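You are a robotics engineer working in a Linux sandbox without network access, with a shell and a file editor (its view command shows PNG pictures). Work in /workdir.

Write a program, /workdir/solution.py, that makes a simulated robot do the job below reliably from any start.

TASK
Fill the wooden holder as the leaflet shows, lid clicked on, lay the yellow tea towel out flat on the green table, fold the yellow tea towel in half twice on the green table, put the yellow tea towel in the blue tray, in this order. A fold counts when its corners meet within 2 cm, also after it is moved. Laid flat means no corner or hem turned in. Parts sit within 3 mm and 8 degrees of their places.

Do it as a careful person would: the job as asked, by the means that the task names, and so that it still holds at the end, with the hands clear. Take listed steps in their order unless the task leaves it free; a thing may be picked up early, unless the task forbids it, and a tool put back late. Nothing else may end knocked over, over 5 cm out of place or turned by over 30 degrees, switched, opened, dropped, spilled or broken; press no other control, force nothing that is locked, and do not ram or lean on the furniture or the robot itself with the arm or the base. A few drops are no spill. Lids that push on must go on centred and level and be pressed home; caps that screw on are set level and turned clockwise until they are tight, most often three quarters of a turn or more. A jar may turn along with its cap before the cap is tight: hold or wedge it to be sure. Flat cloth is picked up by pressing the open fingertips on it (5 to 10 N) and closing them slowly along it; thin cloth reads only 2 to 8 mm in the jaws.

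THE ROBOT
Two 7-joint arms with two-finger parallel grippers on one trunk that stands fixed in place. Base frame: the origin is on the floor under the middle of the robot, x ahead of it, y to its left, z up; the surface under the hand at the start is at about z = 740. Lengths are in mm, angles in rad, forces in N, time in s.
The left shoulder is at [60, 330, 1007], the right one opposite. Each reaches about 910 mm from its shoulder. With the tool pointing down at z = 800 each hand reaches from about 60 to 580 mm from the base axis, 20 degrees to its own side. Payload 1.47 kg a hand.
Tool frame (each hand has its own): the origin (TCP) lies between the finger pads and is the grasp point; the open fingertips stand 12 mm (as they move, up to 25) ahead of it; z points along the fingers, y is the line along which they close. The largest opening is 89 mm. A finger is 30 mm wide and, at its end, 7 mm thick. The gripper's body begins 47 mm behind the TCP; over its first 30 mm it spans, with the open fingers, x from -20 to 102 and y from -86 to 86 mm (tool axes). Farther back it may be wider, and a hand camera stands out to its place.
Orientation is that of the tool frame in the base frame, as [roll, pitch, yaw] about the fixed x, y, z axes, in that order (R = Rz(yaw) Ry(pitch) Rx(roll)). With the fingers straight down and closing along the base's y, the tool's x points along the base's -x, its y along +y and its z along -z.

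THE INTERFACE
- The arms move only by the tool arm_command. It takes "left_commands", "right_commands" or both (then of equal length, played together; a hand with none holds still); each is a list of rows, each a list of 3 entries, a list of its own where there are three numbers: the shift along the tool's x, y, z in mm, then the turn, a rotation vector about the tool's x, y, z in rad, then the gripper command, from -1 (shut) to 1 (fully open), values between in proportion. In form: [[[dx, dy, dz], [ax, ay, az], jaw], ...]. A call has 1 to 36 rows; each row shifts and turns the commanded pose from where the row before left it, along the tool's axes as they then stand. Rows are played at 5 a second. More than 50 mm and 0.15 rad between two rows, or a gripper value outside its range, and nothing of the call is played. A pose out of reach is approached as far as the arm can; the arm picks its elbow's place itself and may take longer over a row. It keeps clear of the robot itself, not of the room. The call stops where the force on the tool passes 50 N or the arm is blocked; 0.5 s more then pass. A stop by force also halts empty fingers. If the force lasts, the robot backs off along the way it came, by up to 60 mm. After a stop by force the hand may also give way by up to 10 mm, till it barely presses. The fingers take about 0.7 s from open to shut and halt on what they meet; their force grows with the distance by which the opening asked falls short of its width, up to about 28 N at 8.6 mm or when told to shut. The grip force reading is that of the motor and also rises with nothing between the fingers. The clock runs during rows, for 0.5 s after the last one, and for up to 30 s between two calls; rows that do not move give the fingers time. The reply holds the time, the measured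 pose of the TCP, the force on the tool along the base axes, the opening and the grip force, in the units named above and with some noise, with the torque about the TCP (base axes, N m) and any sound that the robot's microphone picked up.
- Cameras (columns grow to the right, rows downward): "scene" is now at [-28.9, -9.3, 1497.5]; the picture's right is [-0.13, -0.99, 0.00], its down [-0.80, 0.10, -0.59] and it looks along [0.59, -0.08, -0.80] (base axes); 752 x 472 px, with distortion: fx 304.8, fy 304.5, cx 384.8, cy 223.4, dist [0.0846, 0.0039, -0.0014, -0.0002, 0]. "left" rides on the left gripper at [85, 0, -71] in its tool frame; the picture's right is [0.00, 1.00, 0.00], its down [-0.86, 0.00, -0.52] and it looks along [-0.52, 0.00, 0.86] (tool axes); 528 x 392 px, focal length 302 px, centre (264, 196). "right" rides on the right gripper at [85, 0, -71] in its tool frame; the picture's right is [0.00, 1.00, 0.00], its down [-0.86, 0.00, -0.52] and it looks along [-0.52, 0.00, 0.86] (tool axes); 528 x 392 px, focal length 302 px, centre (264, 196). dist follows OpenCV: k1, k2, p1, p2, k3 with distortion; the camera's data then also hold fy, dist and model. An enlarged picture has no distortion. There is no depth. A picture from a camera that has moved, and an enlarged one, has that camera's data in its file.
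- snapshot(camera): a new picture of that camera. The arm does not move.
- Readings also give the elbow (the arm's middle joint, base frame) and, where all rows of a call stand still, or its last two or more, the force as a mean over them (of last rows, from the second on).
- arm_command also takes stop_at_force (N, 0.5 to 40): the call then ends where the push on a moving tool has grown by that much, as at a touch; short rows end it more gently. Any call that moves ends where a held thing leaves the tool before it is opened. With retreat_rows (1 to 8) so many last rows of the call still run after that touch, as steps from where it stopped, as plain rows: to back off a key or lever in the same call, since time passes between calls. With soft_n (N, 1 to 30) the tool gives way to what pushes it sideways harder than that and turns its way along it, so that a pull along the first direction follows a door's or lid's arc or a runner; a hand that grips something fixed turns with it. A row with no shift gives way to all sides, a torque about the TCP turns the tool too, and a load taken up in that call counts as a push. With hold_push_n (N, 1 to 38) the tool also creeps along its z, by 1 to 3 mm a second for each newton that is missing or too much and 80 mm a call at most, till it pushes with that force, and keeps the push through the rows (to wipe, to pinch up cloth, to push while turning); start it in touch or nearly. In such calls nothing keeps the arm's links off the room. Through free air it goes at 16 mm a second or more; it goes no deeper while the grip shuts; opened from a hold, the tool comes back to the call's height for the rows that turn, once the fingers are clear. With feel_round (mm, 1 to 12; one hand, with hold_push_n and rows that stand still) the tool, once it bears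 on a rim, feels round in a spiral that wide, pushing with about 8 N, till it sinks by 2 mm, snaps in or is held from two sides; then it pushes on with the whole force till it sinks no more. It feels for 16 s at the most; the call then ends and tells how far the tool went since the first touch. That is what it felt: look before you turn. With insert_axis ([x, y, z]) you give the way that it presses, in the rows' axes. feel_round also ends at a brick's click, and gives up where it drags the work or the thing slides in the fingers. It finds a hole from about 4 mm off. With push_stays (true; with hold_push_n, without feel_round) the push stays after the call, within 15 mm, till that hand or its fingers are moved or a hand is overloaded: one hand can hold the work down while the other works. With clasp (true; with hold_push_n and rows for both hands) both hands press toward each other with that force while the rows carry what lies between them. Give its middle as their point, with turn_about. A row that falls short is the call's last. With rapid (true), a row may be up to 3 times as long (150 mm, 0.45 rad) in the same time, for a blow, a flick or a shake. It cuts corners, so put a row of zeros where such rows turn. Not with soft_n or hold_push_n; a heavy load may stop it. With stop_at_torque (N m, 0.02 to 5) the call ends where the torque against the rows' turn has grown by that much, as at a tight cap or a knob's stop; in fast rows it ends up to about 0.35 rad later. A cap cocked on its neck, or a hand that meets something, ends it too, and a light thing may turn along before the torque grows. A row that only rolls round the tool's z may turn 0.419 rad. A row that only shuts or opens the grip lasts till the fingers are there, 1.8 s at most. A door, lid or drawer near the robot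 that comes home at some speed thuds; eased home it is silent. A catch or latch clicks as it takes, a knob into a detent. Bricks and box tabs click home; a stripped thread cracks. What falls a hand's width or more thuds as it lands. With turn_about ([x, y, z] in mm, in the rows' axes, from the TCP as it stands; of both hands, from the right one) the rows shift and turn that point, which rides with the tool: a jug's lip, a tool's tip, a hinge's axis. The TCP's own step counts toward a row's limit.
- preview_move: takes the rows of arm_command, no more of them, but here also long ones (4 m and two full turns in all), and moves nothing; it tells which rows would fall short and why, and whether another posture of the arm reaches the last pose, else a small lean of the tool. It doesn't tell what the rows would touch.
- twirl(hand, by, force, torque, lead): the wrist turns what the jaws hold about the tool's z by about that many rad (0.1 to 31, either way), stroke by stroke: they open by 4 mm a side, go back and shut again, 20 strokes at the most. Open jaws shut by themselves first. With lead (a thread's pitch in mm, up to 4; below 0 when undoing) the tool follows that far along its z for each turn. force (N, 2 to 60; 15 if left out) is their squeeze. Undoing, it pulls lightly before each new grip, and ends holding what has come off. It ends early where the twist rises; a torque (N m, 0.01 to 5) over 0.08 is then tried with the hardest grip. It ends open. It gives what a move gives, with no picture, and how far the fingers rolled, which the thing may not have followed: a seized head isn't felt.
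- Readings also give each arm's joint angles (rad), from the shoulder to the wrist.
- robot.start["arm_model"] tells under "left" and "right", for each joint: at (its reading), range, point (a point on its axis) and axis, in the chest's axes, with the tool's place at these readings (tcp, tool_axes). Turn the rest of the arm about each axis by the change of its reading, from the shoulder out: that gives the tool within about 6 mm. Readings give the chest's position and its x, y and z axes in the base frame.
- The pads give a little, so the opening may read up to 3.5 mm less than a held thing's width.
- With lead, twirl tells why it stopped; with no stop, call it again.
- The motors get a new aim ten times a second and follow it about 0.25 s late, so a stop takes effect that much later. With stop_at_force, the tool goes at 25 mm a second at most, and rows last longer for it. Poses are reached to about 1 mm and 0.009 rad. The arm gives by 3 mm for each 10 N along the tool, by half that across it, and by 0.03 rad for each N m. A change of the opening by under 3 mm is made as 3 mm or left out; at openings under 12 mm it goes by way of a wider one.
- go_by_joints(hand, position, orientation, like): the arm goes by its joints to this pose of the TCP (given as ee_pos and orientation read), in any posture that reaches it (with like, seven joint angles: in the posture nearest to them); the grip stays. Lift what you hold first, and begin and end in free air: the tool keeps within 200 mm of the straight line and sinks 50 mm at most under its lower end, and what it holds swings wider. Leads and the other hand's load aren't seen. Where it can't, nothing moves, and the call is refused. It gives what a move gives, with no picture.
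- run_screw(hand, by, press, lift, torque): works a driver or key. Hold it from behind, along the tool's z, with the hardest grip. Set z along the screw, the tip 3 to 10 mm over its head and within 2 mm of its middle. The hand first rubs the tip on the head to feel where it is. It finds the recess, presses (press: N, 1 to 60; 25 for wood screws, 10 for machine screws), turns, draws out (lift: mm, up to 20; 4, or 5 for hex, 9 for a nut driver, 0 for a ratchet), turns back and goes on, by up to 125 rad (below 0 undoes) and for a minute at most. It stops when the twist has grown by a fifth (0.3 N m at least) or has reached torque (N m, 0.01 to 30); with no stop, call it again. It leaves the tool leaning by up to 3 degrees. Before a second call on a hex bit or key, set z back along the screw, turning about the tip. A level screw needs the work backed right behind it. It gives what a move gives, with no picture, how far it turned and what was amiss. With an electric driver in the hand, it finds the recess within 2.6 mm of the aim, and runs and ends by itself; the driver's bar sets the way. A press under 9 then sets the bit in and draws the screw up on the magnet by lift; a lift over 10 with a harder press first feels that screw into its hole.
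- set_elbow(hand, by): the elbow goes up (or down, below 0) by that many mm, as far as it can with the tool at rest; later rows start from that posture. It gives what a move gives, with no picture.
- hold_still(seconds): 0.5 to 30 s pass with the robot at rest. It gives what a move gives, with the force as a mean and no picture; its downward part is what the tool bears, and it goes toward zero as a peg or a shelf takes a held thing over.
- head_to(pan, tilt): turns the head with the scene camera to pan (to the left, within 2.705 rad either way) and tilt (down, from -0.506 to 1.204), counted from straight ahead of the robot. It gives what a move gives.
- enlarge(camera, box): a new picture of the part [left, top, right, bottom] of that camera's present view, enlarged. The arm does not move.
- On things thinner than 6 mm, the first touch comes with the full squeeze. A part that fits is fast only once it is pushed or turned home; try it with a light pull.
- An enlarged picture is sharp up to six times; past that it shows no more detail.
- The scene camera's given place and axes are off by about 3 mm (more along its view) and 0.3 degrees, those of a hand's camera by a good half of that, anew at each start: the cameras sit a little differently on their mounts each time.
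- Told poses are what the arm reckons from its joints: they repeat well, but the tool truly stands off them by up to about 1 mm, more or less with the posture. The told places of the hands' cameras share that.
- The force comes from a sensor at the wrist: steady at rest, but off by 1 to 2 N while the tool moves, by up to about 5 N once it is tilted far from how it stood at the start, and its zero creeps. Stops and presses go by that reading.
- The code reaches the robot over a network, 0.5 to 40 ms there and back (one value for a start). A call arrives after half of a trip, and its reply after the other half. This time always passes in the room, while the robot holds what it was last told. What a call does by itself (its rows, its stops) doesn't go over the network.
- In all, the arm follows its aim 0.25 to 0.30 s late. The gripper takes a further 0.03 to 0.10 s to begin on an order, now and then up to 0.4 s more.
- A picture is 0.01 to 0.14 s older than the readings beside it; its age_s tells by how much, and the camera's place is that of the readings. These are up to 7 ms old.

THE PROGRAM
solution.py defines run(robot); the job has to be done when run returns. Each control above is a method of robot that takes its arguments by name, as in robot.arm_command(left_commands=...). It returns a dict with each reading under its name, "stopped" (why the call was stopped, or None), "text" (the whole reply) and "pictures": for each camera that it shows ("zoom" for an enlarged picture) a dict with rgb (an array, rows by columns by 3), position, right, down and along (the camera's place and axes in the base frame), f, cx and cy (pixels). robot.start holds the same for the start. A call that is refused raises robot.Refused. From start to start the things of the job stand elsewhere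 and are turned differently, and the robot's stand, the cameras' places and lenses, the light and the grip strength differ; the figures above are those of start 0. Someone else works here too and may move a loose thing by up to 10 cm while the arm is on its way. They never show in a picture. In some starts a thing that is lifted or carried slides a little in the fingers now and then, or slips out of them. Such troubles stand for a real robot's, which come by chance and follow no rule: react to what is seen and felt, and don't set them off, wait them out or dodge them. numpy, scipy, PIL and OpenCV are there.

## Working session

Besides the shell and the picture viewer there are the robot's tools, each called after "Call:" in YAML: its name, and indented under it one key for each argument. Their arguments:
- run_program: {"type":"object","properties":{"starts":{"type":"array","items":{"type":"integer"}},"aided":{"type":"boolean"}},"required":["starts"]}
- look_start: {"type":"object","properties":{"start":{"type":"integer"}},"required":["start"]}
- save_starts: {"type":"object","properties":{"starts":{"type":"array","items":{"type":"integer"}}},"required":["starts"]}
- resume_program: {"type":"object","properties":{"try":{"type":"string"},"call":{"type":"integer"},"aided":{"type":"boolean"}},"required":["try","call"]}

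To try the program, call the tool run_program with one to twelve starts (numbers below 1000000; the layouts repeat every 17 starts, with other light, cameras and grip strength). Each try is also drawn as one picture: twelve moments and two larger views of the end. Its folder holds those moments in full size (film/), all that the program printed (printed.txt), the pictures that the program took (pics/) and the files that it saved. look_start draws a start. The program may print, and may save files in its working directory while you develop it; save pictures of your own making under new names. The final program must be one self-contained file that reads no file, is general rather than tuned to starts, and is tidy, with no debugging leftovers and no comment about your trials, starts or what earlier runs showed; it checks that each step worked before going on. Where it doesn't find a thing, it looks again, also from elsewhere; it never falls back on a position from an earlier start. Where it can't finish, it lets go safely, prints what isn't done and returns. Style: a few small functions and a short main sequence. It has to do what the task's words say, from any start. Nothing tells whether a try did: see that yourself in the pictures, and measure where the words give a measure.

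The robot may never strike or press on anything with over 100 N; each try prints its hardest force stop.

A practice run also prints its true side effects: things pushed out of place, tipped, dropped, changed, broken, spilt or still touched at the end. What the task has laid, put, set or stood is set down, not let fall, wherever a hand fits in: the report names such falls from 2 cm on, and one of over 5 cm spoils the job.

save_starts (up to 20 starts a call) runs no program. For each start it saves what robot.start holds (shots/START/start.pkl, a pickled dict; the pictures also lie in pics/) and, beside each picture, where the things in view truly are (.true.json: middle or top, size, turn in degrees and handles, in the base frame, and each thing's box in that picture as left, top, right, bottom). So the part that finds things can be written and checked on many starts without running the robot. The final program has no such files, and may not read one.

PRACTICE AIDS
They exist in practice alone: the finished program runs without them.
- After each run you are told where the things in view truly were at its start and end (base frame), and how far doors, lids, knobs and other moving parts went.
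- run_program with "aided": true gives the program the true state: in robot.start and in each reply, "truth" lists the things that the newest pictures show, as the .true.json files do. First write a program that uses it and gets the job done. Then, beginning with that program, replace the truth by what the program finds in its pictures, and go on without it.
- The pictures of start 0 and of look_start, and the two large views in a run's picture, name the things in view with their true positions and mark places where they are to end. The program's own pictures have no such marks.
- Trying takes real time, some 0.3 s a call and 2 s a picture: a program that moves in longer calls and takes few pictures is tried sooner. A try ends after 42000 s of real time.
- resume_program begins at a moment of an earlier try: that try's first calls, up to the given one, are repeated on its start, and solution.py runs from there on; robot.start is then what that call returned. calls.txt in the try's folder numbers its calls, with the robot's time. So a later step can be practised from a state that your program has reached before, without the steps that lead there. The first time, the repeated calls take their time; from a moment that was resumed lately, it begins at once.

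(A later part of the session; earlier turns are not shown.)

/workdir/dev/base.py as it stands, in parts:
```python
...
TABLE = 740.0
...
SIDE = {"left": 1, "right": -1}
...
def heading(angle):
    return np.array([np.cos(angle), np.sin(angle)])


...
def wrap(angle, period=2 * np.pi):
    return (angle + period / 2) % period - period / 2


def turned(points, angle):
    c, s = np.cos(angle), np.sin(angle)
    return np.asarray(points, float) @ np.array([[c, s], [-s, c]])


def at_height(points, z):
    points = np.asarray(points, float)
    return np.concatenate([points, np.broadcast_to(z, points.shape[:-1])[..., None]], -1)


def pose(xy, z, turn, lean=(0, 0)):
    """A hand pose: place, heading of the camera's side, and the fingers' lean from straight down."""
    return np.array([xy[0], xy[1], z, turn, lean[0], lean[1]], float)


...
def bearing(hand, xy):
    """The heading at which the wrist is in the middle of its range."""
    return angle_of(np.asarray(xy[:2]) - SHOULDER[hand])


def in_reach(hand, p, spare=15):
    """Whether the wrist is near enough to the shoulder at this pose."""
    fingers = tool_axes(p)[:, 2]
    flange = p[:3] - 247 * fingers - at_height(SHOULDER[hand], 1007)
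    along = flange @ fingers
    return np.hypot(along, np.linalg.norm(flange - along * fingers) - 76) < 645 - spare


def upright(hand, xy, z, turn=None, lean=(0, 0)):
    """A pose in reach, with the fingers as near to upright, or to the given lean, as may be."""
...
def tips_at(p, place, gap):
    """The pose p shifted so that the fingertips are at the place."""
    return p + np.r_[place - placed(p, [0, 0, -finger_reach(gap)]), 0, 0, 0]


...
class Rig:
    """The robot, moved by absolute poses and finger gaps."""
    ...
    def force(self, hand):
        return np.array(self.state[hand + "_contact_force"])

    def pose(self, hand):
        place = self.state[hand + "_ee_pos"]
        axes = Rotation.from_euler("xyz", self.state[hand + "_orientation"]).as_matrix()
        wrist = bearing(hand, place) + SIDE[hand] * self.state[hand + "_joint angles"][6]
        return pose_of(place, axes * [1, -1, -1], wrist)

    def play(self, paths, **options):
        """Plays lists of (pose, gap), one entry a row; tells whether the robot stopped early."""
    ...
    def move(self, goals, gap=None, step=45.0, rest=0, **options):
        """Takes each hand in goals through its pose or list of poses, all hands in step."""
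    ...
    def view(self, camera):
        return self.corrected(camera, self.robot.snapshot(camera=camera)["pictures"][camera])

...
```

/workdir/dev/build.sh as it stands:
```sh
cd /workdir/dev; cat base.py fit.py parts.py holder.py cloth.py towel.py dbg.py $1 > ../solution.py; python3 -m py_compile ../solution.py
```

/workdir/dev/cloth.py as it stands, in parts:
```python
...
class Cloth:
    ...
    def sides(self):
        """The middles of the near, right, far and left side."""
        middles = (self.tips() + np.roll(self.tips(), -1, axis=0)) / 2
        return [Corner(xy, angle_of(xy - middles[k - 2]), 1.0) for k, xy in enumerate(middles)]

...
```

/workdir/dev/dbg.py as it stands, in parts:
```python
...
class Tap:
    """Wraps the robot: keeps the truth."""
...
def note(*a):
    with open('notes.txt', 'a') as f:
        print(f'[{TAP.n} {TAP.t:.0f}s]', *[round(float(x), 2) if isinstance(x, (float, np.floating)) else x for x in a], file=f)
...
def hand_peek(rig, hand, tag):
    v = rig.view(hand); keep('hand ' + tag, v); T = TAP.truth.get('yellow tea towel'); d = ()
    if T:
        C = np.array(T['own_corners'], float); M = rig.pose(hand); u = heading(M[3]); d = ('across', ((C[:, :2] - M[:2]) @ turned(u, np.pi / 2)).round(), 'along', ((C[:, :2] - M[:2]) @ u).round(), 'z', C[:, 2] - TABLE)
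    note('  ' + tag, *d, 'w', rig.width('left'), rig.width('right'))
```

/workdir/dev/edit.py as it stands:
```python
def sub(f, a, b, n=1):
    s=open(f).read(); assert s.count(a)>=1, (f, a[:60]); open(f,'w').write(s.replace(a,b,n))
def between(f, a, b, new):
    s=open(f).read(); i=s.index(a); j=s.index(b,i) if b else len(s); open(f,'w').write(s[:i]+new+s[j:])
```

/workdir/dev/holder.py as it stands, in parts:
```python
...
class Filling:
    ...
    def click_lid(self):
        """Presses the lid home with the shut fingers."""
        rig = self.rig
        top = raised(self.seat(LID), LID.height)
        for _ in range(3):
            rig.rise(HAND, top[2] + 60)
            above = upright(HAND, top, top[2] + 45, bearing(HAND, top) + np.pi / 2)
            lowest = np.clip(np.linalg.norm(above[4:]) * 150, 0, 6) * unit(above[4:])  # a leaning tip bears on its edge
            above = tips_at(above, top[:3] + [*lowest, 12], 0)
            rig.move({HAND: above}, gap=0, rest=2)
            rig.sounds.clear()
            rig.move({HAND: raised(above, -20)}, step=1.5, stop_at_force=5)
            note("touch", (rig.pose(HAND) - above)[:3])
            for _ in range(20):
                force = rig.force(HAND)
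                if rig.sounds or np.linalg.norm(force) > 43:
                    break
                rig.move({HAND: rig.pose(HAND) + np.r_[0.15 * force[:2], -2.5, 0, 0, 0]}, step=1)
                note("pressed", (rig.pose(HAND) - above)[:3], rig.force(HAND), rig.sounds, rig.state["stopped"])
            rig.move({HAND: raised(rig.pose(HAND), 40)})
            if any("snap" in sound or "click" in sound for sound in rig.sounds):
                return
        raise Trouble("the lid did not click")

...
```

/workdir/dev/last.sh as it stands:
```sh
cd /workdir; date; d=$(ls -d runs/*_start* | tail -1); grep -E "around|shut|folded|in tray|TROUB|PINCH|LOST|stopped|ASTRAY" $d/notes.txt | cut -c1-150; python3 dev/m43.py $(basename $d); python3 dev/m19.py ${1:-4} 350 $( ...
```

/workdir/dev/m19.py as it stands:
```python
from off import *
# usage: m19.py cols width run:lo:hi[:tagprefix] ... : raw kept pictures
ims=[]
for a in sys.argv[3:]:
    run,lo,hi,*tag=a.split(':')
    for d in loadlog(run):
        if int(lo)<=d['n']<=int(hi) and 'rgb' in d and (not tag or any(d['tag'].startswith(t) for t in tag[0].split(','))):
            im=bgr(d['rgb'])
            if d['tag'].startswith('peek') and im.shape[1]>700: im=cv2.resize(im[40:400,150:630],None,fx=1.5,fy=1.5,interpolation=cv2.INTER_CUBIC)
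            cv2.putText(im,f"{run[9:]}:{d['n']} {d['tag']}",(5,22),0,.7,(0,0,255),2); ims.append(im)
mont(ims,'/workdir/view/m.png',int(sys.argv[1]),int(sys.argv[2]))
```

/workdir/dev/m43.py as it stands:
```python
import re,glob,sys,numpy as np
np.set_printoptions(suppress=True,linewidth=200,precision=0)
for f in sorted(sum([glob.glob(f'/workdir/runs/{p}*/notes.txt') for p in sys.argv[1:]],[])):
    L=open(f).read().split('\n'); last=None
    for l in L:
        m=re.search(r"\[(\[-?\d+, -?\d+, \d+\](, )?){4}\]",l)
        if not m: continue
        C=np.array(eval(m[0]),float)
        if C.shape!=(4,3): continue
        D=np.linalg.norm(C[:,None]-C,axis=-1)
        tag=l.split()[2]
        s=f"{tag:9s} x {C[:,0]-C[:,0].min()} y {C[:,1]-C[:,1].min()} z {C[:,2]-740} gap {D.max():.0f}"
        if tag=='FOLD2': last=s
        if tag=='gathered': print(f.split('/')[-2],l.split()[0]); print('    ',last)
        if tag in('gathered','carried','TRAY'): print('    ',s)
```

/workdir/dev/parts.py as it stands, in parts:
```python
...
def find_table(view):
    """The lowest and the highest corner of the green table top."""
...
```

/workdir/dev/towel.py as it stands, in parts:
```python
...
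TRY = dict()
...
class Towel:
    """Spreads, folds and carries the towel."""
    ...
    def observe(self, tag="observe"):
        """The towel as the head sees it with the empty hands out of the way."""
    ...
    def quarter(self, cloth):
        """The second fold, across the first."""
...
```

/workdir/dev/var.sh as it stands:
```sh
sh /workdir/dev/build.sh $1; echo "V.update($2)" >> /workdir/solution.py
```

View /workdir/view/m.png

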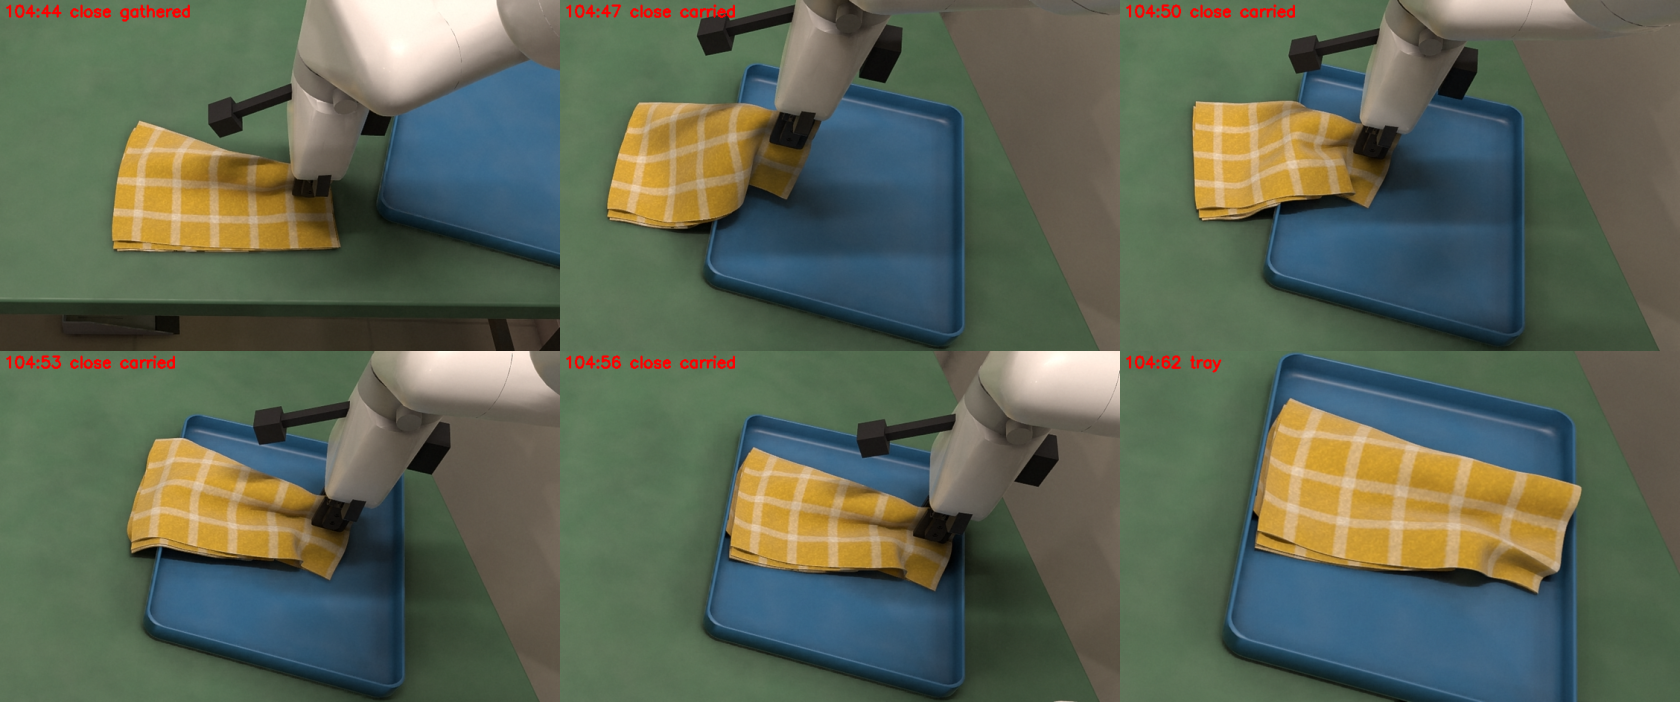

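```bash
cd /workdir; sed -i 's|\$(basename \$d):0:1000:\${2:-hand,close,fold2,tray}|"$(basename $d):${3:-30}:1000:${2:-hand,close,fold2,tray}"|' dev/last.sh; sh dev/last.sh 4 >/dev/null; grep -E "down|release" runs/061*/notes.txt
```

```text
[25 582s]    release at [array([540.55,  -7.69,  17.08]), array([ 540.89, -170.2 ,   16.72])]
[61 623s] down [ 575.7  -403.61   10.71]
[63 626s]    release at [array([ 627.8 , -420.14,   -1.3 ])]
```

View /workdir/view/m.png

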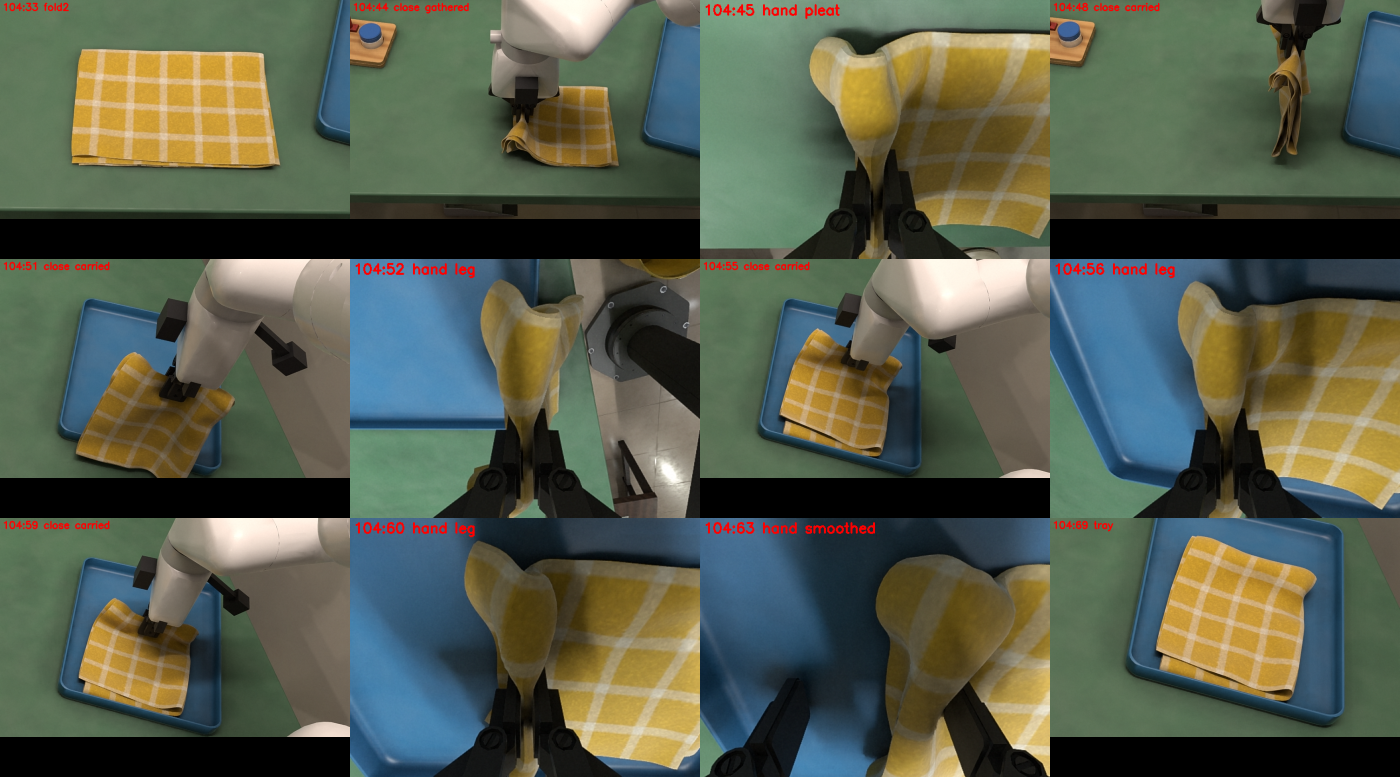

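```bash
cd /workdir/dev; grep FOLD2 ../runs/061*/notes.txt | cut -c1-250; cat > e25.py <<'E'
def scoop(t, side, tilt, gap, path, shift=0):
    rig, hand = t.rig, 'right'
    u = heading(side.outward); across = np.r_[u * np.cos(tilt), -np.sin(tilt)]
    turn = min((side.outward + k * np.pi / 2 for k in (1, -1)), key=lambda a: abs(wrap(a - bearing(hand, side.xy))))
    turn = bearing(hand, side.xy) + wrap(turn - bearing(hand, side.xy))
    xy = side.xy + shift * turned(u, np.pi / 2)
    def at(s, z, g=gap):
        return tips_at(pose(xy, 0, turn, -tilt * u), at_height(xy + s * u, TABLE + z) - g / 2 * across, g)
    note('SCOOP', side.outward, tilt, gap, path, in_reach(hand, at(20, 60)))
    rig.move({hand: [upright(hand, xy, TABLE + 150, turn), at(18, 60), at(18, 20)]}, gap=gap, rest=1)
    rig.move({hand: at(18, -6)}, step=4, stop_at_force=3)
    z0 = (rig.pose(hand) - at(18, 0))[2] + 0.7
    note('z0', z0, rig.force(hand))
    rig.move({hand: at(18, z0)})
    for s, z in path:
        rig.move({hand: at(s, z0 + z)}, step=6, rest=1)
        hand_peek(rig, hand, f'{s},{z}')
    rig.play({hand: [(at(s, z0 + z, g), g) for g in [*np.linspace(gap, 0, 6), 0, 0]]})
    rig.move({hand: at(s + 10, 40, 0)}, step=10, rest=1)
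    hand_peek(rig, hand, 'shut')
    rig.move({hand: at(s, z0 + 4, 0)}, step=10)
    rig.play({hand: [(at(s, z0 + 4, g), g) for g in [10, 20, 30, 30]]})
    rig.move({hand: [at(s + 50, z0 + 8, 30), at(s + 50, 80, 30)]}, step=15)

def run(robot):
    robot = Tap(robot); rig = Rig(robot)
    TRY.update(V); note('VARIANT', V)
    rig.parked = set(SIDE); rig.scene_error = np.array(V.get("err", [2.99, 2.47, -4.56]))
    table = find_table(rig.view('scene'))
    th = robot.truth['wooden holder']
    t = Towel(rig, table, pose(th['centre'][:2], TABLE, np.radians(th['yaw'])))
    try:
        t.quarter(t.observe('fold1'))
        for k, *rest in V['trials']:
            c = t.observe('fold2')
            scoop(t, c.sides()[k], *rest)
        t.observe('fold2')
    except (Trouble, Lost) as e:
        note('TROUBLE', repr(e))
    note('real', time.time()-robot.t0)
V = dict(trials=[(2, 0.6, 50, [(-3, 0), (-14, 0), (-26, 22), (-45, 8)]), (1, 0.6, 50, [(-3, 0), (-14, 0), (-26, 22), (-45, 8)]), (2, 0.3, 60, [(-3, 0), (-16, 0), (-34, 30), (-55, 12)])])
E
sh var.sh e25.py "dict()"
```

```text
[33 593s] FOLD2 area 39 [231. 159. 223. 163.] [0.7, 0.67, 0.54, 0.3] [[420, 28, 741], [422, 36, 743], [429, 36, 746], [429, 31, 741]] open 0.26 top 753.0 sides [8. 8. 7. 9.] diag [13.  9.]
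```

Call:
resume_program:
  try: "042_start104"
  call: 314
  aided: true

```text
start 104: the program ran to its end; ended at 670 s after 96 calls; force stops 0; side effects: none; picture: runs/062_start104/film.png
truly, at the start (base frame, mm): wooden holder middle [686.0, 314.0, 769.0], turned -99.0 degrees; large pastry ring middle [475.0, 295.0, 748.0], turned 10.0 degrees; medium pastry ring middle [542.0, 523.0, 748.0], turned 18.0 degrees; small pastry ring middle [546.0, 115.0, 748.0], turned -160.0 degrees; tiny pastry ring middle [547.0, 214.0, 748.0], turned 79.0 degrees; round cake stamp middle [638.0, 472.0, 765.0], turned 109.0 degrees; square cake stamp middle [575.0, 409.0, 765.0], turned -58.0 degrees; triangular cake stamp middle [462.0, 562.0, 765.0], turned -26.0 degrees; oblong cake stamp middle [518.0, 374.0, 765.0], turned -89.0 degrees; dye pot middle [405.0, 73.0, 755.0], turned 179.0 degrees; dye pot lid middle [450.0, 388.0, 746.0], turned -165.0 degrees; yellow tea towel middle [530.0, -25.0, 760.0], its own corners [[450.0, -92.0, 741.0], [601.0, -119.0, 745.0], [663.0, 38.0, 741.0], [505.0, 100.0, 741.0]], 25% lying open; green table top [715.0, 0.0, 740.0], turned -90.0 degrees; tray top [595.0, -363.0, 744.0], turned -114.0 degrees
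truly, at the end (base frame, mm): wooden holder middle [686.0, 314.0, 769.0], turned -99.0 degrees; large pastry ring middle [698.0, 392.0, 766.0], turned 17.0 degrees; medium pastry ring middle [698.0, 392.0, 776.0], turned 2.0 degrees; small pastry ring middle [698.0, 391.0, 786.0], turned 120.0 degrees; tiny pastry ring middle [698.0, 391.0, 796.0], turned 99.0 degrees; round cake stamp middle [664.0, 336.0, 775.0], turned 81.0 degrees; square cake stamp middle [714.0, 329.0, 775.0], turned -99.0 degrees; triangular cake stamp middle [659.0, 284.0, 775.0], turned -99.0 degrees; oblong cake stamp middle [706.0, 277.0, 775.0], turned -99.0 degrees; dye pot middle [672.0, 228.0, 765.0], turned -154.0 degrees; dye pot lid middle [672.0, 228.0, 781.0], turned 178.0 degrees; yellow tea towel middle [536.0, -85.0, 745.0], its own corners [[467.0, 28.0, 741.0], [468.0, 32.0, 744.0], [477.0, 27.0, 746.0], [479.0, 30.0, 741.0]], 25% lying open; green table top [715.0, 0.0, 740.0], turned -90.0 degrees; tray top [571.0, -398.0, 744.0], turned -108.0 degrees; blue tray middle [571.0, -398.0, 752.0], turned -108.0 degrees
```

```bash
cd /workdir; sh dev/last.sh 6 hand,fold2 > /dev/null; cut -c1-170 $(ls -d runs/*_start* | tail -1)/notes.txt | tail -28
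```

```text
[33 589s] FOLD2 area 39 [224. 161. 223. 169.] [0.72, 0.72, 0.64, 0.33] [[423, 31, 741], [424, 34, 744], [432, 35, 746], [435, 33, 741]] open 0.26 top 753.0 sides [ 4.  8.
[33 589s] SCOOP -0.04 0.6 50 [(-3, 0), (-14, 0), (-26, 22), (-45, 8)] False
[34 594s] ASTRAY 39.8 {'right': array([-0.69, -1.02, 39.78, -0.  ,  0.03, -0.  ])} head pan, tilt: [0.016, 0.909]
[35 598s] z0 11.08 [-0.5 -0.3  0.8]
[38 600s]   -3,0 across [158. 157. 149. 146.] along [113. 116. 118. 116.] z [1. 4. 6. 1.] w 30.0 50.5
[40 601s]   -14,0 across [147. 147. 139. 137.] along [112. 115. 116. 115.] z [1. 4. 6. 1.] w 30.0 50.5
[42 603s]   -26,22 across [136. 135. 127. 124.] along [113. 116. 117. 115.] z [1. 4. 6. 1.] w 30.0 50.5
[44 605s]   -45,8 across [116. 115. 107. 104.] along [113. 116. 117. 115.] z [1. 4. 6. 1.] w 30.0 50.5
[47 608s]   shut across [147. 146. 138. 135.] along [112. 115. 116. 115.] z [1. 4. 6. 1.] w 30.0 0.0
[50 613s] ASTRAY 37.18 {'right': array([ -1.52,  -0.86, -37.14,  -0.  ,  -0.  ,  -0.  ])} head pan, tilt: [0.016, 0.909]
[54 617s] FOLD2 area 39 [225. 161. 223. 169.] [0.74, 0.71, 0.67, 0.33] [[423, 31, 741], [424, 34, 744], [432, 35, 746], [435, 33, 741]] open 0.26 top 753.0 sides [ 4.  8.
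[54 617s] SCOOP -1.61 0.6 50 [(-3, 0), (-14, 0), (-26, 22), (-45, 8)] True
[56 623s] z0 3.68 [-0.1  0.4  2.2]
[59 626s]   -3,0 across [215. 218. 219. 217.] along [-86. -85. -77. -74.] z [1. 4. 6. 1.] w 30.0 50.5
[61 627s]   -14,0 across [203. 206. 208. 206.] along [-87. -86. -78. -75.] z [1. 4. 6. 1.] w 30.0 50.5
[63 629s]   -26,22 across [192. 195. 197. 195.] along [-86. -85. -77. -74.] z [1. 4. 6. 1.] w 30.0 50.5
[65 630s]   -45,8 across [173. 177. 177. 175.] along [-87. -86. -78. -75.] z [1. 4. 6. 1.] w 30.0 50.5
[68 634s]   shut across [205. 208. 206. 208.] along [-86. -87. -78. -75.] z [2. 4. 6. 1.] w 30.0 2.4
[75 643s] FOLD2 area 39 [226. 158. 223. 169.] [0.65, 0.31, 0.21, 0.2] [[423, 31, 741], [424, 34, 744], [431, 31, 746], [434, 33, 741]] open 0.27 top 771.0 sides [ 4.  8. 
[75 643s] SCOOP -0.04 0.3 60 [(-3, 0), (-16, 0), (-34, 30), (-55, 12)] True
[77 650s] z0 2.61 [-0.2 -0.2  1. ]
[80 652s]   -3,0 across [142. 141. 134. 131.] along [114. 117. 114. 117.] z [1. 4. 6. 1.] w 30.0 59.9
[82 654s]   -16,0 across [130. 131. 122. 120.] along [112. 115. 112. 114.] z [1. 3. 6. 1.] w 30.0 59.9
[84 656s]   -34,30 across [111. 110. 103. 100.] along [114. 117. 114. 116.] z [1. 4. 6. 1.] w 30.0 59.9
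[86 658s]   -55,12 across [91. 91. 84. 80.] along [114. 118. 115. 116.] z [1. 3. 6. 1.] w 30.0 59.9
[89 661s]   shut across [126. 125. 116. 114.] along [114. 118. 114. 117.] z [1. 3. 6. 1.] w 30.0 1.6
[96 670s] FOLD2 area 38 [227. 159. 218. 172.] [0.58, 0.31, 0.21, 0.17] [[467, 28, 741], [468, 32, 744], [477, 27, 746], [479, 30, 741]] open 0.25 top 770.0 sides [ 5. 10.
[96 670s] real 462.87
```

View /workdir/view/m.png

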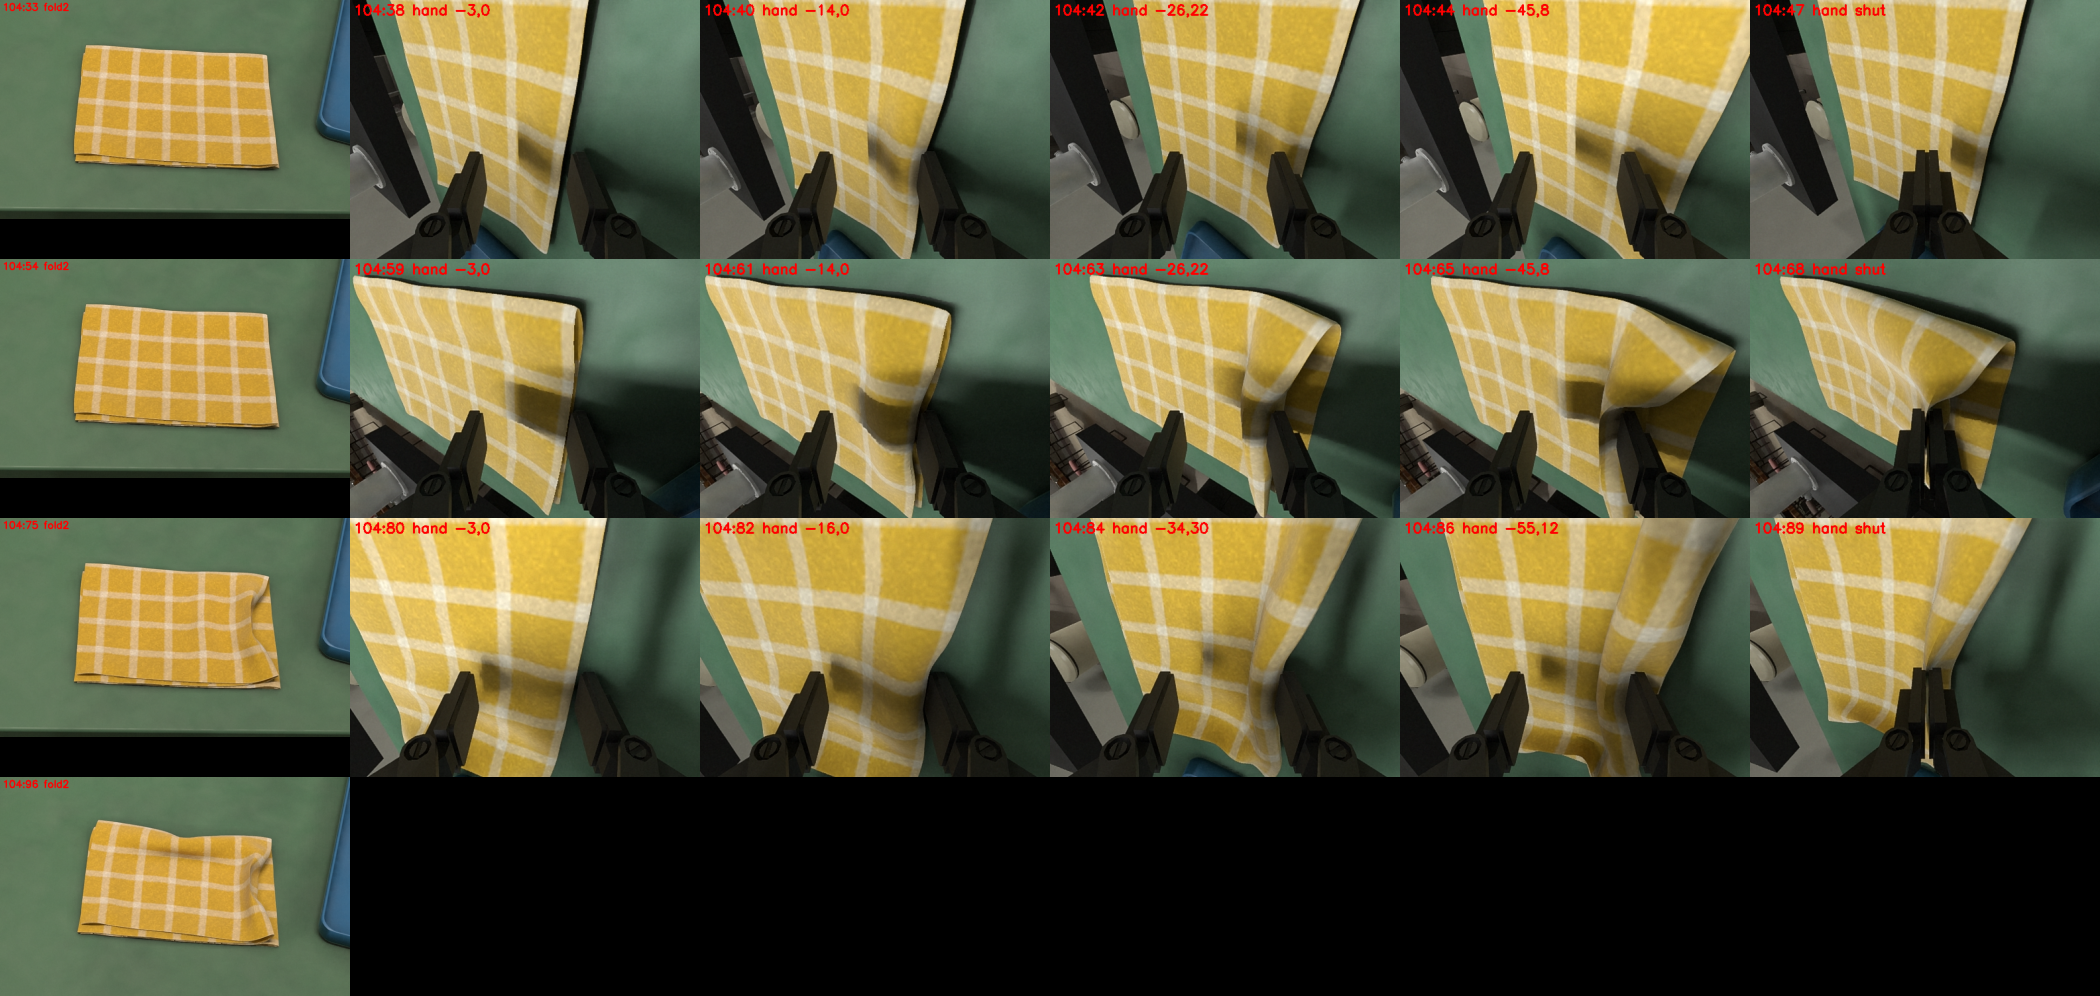

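```bash
cd /workdir; python3 dev/m19.py 3 660 062_start104:61:65:hand 062_start104:84:89:hand
```

```text
(no output)
```

View /workdir/view/m.png

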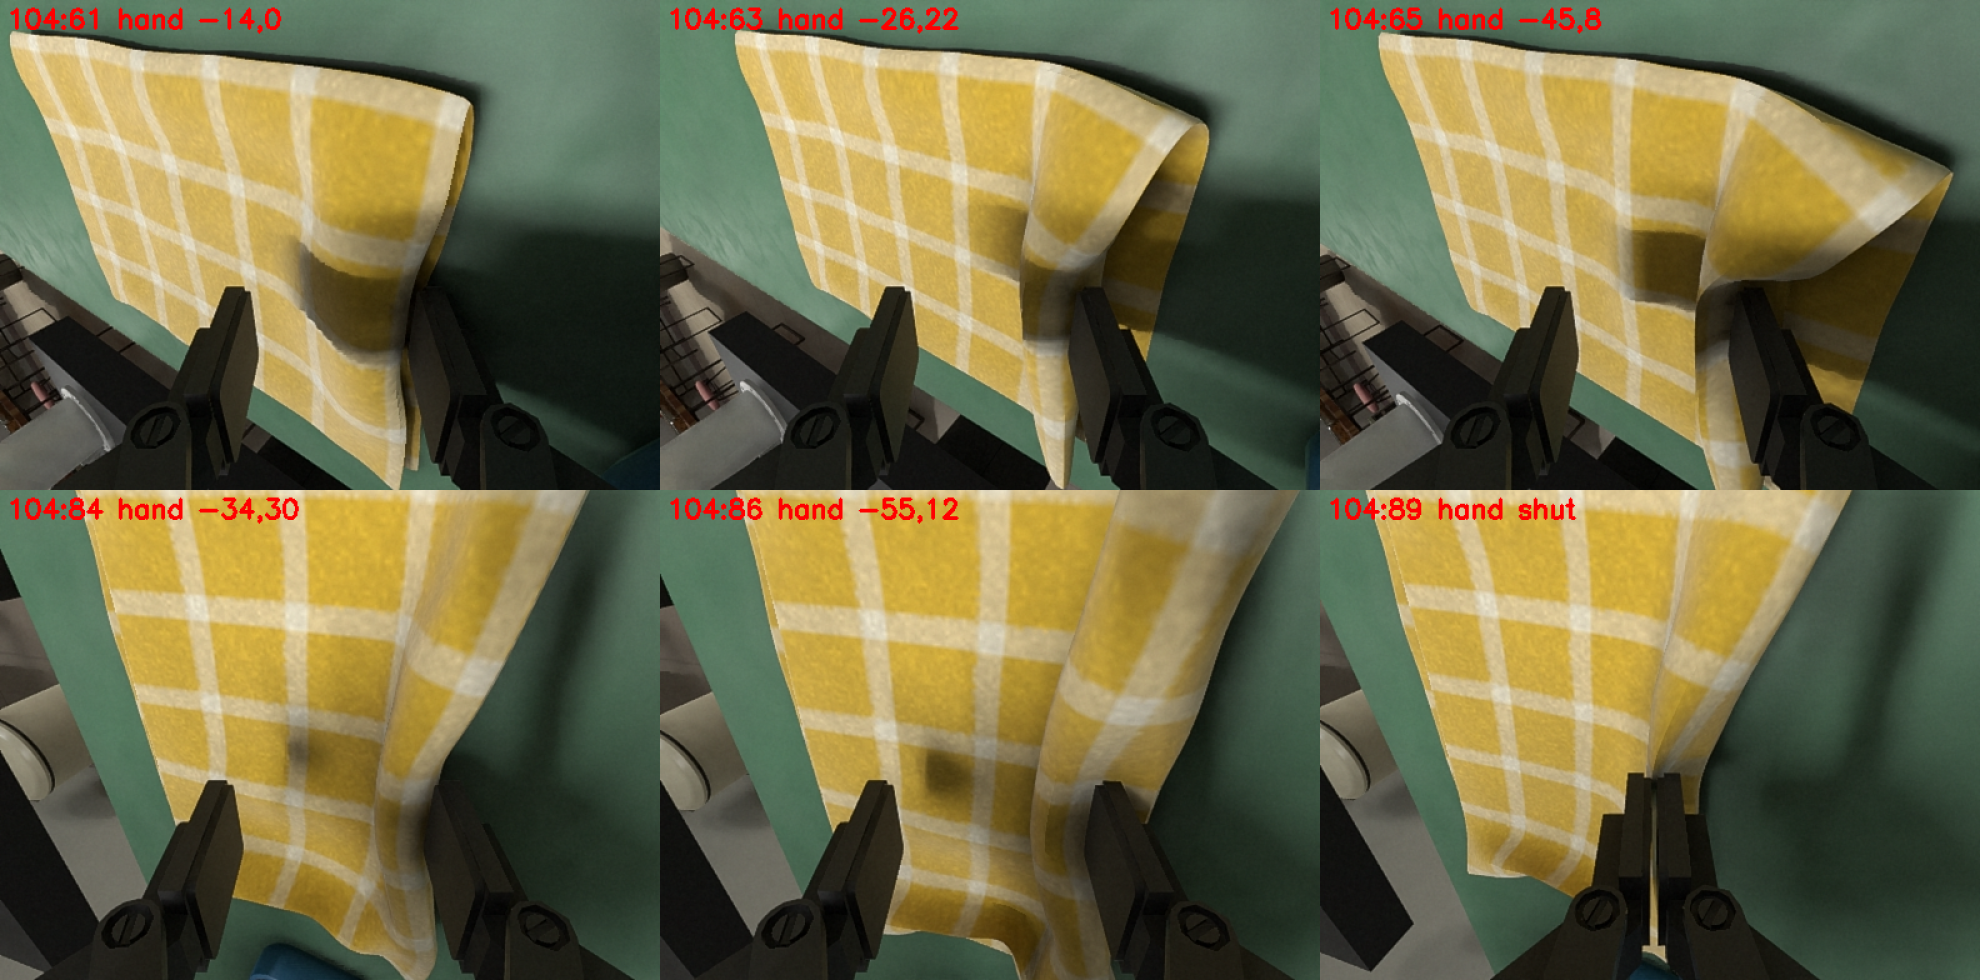

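```bash
cd /workdir/dev; python3 - <<'E'
from edit import *
f='e25.py'
sub(f,"[2] + 0.7","[2] - 1.0")
sub(f,"stop_at_force=3)","stop_at_force=5)")
sub(f,"""    rig.move({hand: at(s, z0 + 4, 0)}, step=10)
    rig.play({hand: [(at(s, z0 + 4, g), g) for g in [10, 20, 30, 30]]})
    rig.move({hand: [at(s + 50, z0 + 8, 30), at(s + 50, 80, 30)]}, step=15)
""","""    rig.move({hand: [at(-30, 45, 0), at(-15, 22, 0)]}, step=10)
    rig.play({hand: [(at(-15 + g / 3, 22, g), g) for g in [10, 20, 30, 45, 45]]})
    rig.move({hand: [at(10, 45, 45), at(10, 100, 45)]}, step=15)
""")
sub(f,"rig.move({hand: at(s + 10, 40, 0)}, step=10, rest=1)","rig.move({hand: at(s, 60, 0)}, step=10, rest=1)")
E
sh var.sh e25.py "dict(trials=[(2, 0.16, 80, [(-14, 0), (-22, 25), (-36, 50), (-58, 28)]), (2, 0.16, 80, [(-24, 0), (-34, 35), (-52, 65), (-76, 38)], 40), (2, 0.35, 70, [(-12, 0), (-18, 22), (-30, 45), (-52, 22)], -40)])"
```

```text
(no output)
```

Call:
resume_program:
  try: "042_start104"
  call: 314
  aided: true

```text
start 104: the program ran to its end; ended at 673 s after 93 calls; force stops 0; side effects: none; picture: runs/063_start104/film.png
truly, at the start (base frame, mm): wooden holder middle [686.0, 314.0, 769.0], turned -99.0 degrees; large pastry ring middle [475.0, 295.0, 748.0], turned 10.0 degrees; medium pastry ring middle [542.0, 523.0, 748.0], turned 18.0 degrees; small pastry ring middle [546.0, 115.0, 748.0], turned -160.0 degrees; tiny pastry ring middle [547.0, 214.0, 748.0], turned 79.0 degrees; round cake stamp middle [638.0, 472.0, 765.0], turned 109.0 degrees; square cake stamp middle [575.0, 409.0, 765.0], turned -58.0 degrees; triangular cake stamp middle [462.0, 562.0, 765.0], turned -26.0 degrees; oblong cake stamp middle [518.0, 374.0, 765.0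], turned -89.0 degrees; dye pot middle [405.0, 73.0, 755.0], turned 179.0 degrees; dye pot lid middle [450.0, 388.0, 746.0], turned -165.0 degrees; yellow tea towel middle [530.0, -25.0, 760.0], its own corners [[450.0, -92.0, 741.0], [601.0, -119.0, 745.0], [663.0, 38.0, 741.0], [505.0, 100.0, 741.0]], 25% lying open; green table top [715.0, 0.0, 740.0], turned -90.0 degrees; tray top [595.0, -363.0, 744.0], turned -114.0 degrees
truly, at the end (base frame, mm): wooden holder middle [686.0, 314.0, 769.0], turned -99.0 degrees; large pastry ring middle [698.0, 392.0, 766.0], turned 17.0 degrees; medium pastry ring middle [698.0, 392.0, 776.0], turned 2.0 degrees; small pastry ring middle [698.0, 391.0, 786.0], turned 120.0 degrees; tiny pastry ring middle [698.0, 391.0, 796.0], turned 99.0 degrees; round cake stamp middle [664.0, 336.0, 775.0], turned 81.0 degrees; square cake stamp middle [714.0, 329.0, 775.0], turned -99.0 degrees; triangular cake stamp middle [659.0, 284.0, 775.0], turned -99.0 degrees; oblong cake stamp middle [706.0, 277.0, 775.0], turned -99.0 degrees; dye pot middle [672.0, 228.0, 765.0], turned -154.0 degrees; dye pot lid middle [672.0, 228.0, 781.0], turned 178.0 degrees; yellow tea towel middle [494.0, -78.0, 743.0], its own corners [[417.0, 31.0, 741.0], [418.0, 35.0, 744.0], [429.0, 34.0, 746.0], [428.0, 33.0, 741.0]], 27% lying open; green table top [715.0, 0.0, 740.0], turned -90.0 degrees; tray top [571.0, -397.0, 744.0], turned -108.0 degrees; blue tray middle [571.0, -397.0, 752.0], turned -108.0 degrees
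```

```bash
cd /workdir; sh dev/last.sh 6 hand,fold2 > /dev/null; cut -c1-170 $(ls -d runs/*_start* | tail -1)/notes.txt | tail -28 | grep -E "FOLD|z0|shut|ASTRAY"
```

```text
[33 588s] FOLD2 area 39 [225. 160. 222. 167.] [0.71, 0.67, 0.5, 0.33] [[421, 31, 741], [422, 35, 744], [430, 35, 746], [432, 33, 741]] open 0.27 top 754.0 sides [ 5.  8. 
[35 596s] z0 -1.26 [-1.  -0.4  2.1]
[47 609s]   shut across [114. 113. 103. 103.] along [113. 117. 117. 115.] z [1. 4. 6. 1.] w 30.0 0.0
[53 616s] FOLD2 area 39 [227. 160. 222. 166.] [0.72, 0.58, 0.45, 0.34] [[420, 31, 741], [421, 35, 744], [431, 35, 746], [431, 33, 741]] open 0.27 top 755.0 sides [ 5. 10.
[55 624s] z0 -0.76 [-0.4 -0.5  2.9]
[67 637s]   shut across [98. 97. 87. 87.] along [73. 77. 78. 76.] z [1. 4. 6. 1.] w 30.0 0.0
[73 645s] FOLD2 area 39 [226. 161. 223. 168.] [0.64, 0.57, 0.41, 0.29] [[417, 31, 741], [418, 35, 744], [428, 35, 746], [428, 33, 741]] open 0.27 top 756.0 sides [ 5. 10.
[75 652s] z0 -2.97 [ 1.6 -0.5  4.9]
[87 664s]   shut across [126. 126. 114. 115.] along [152. 156. 155. 154.] z [1. 4. 6. 1.] w 30.0 0.0
[93 672s] FOLD2 area 39 [227. 161. 223. 166.] [0.71, 0.6, 0.39, 0.31] [[417, 31, 741], [418, 35, 744], [429, 34, 746], [428, 33, 741]] open 0.27 top 755.0 sides [ 5. 11. 
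```

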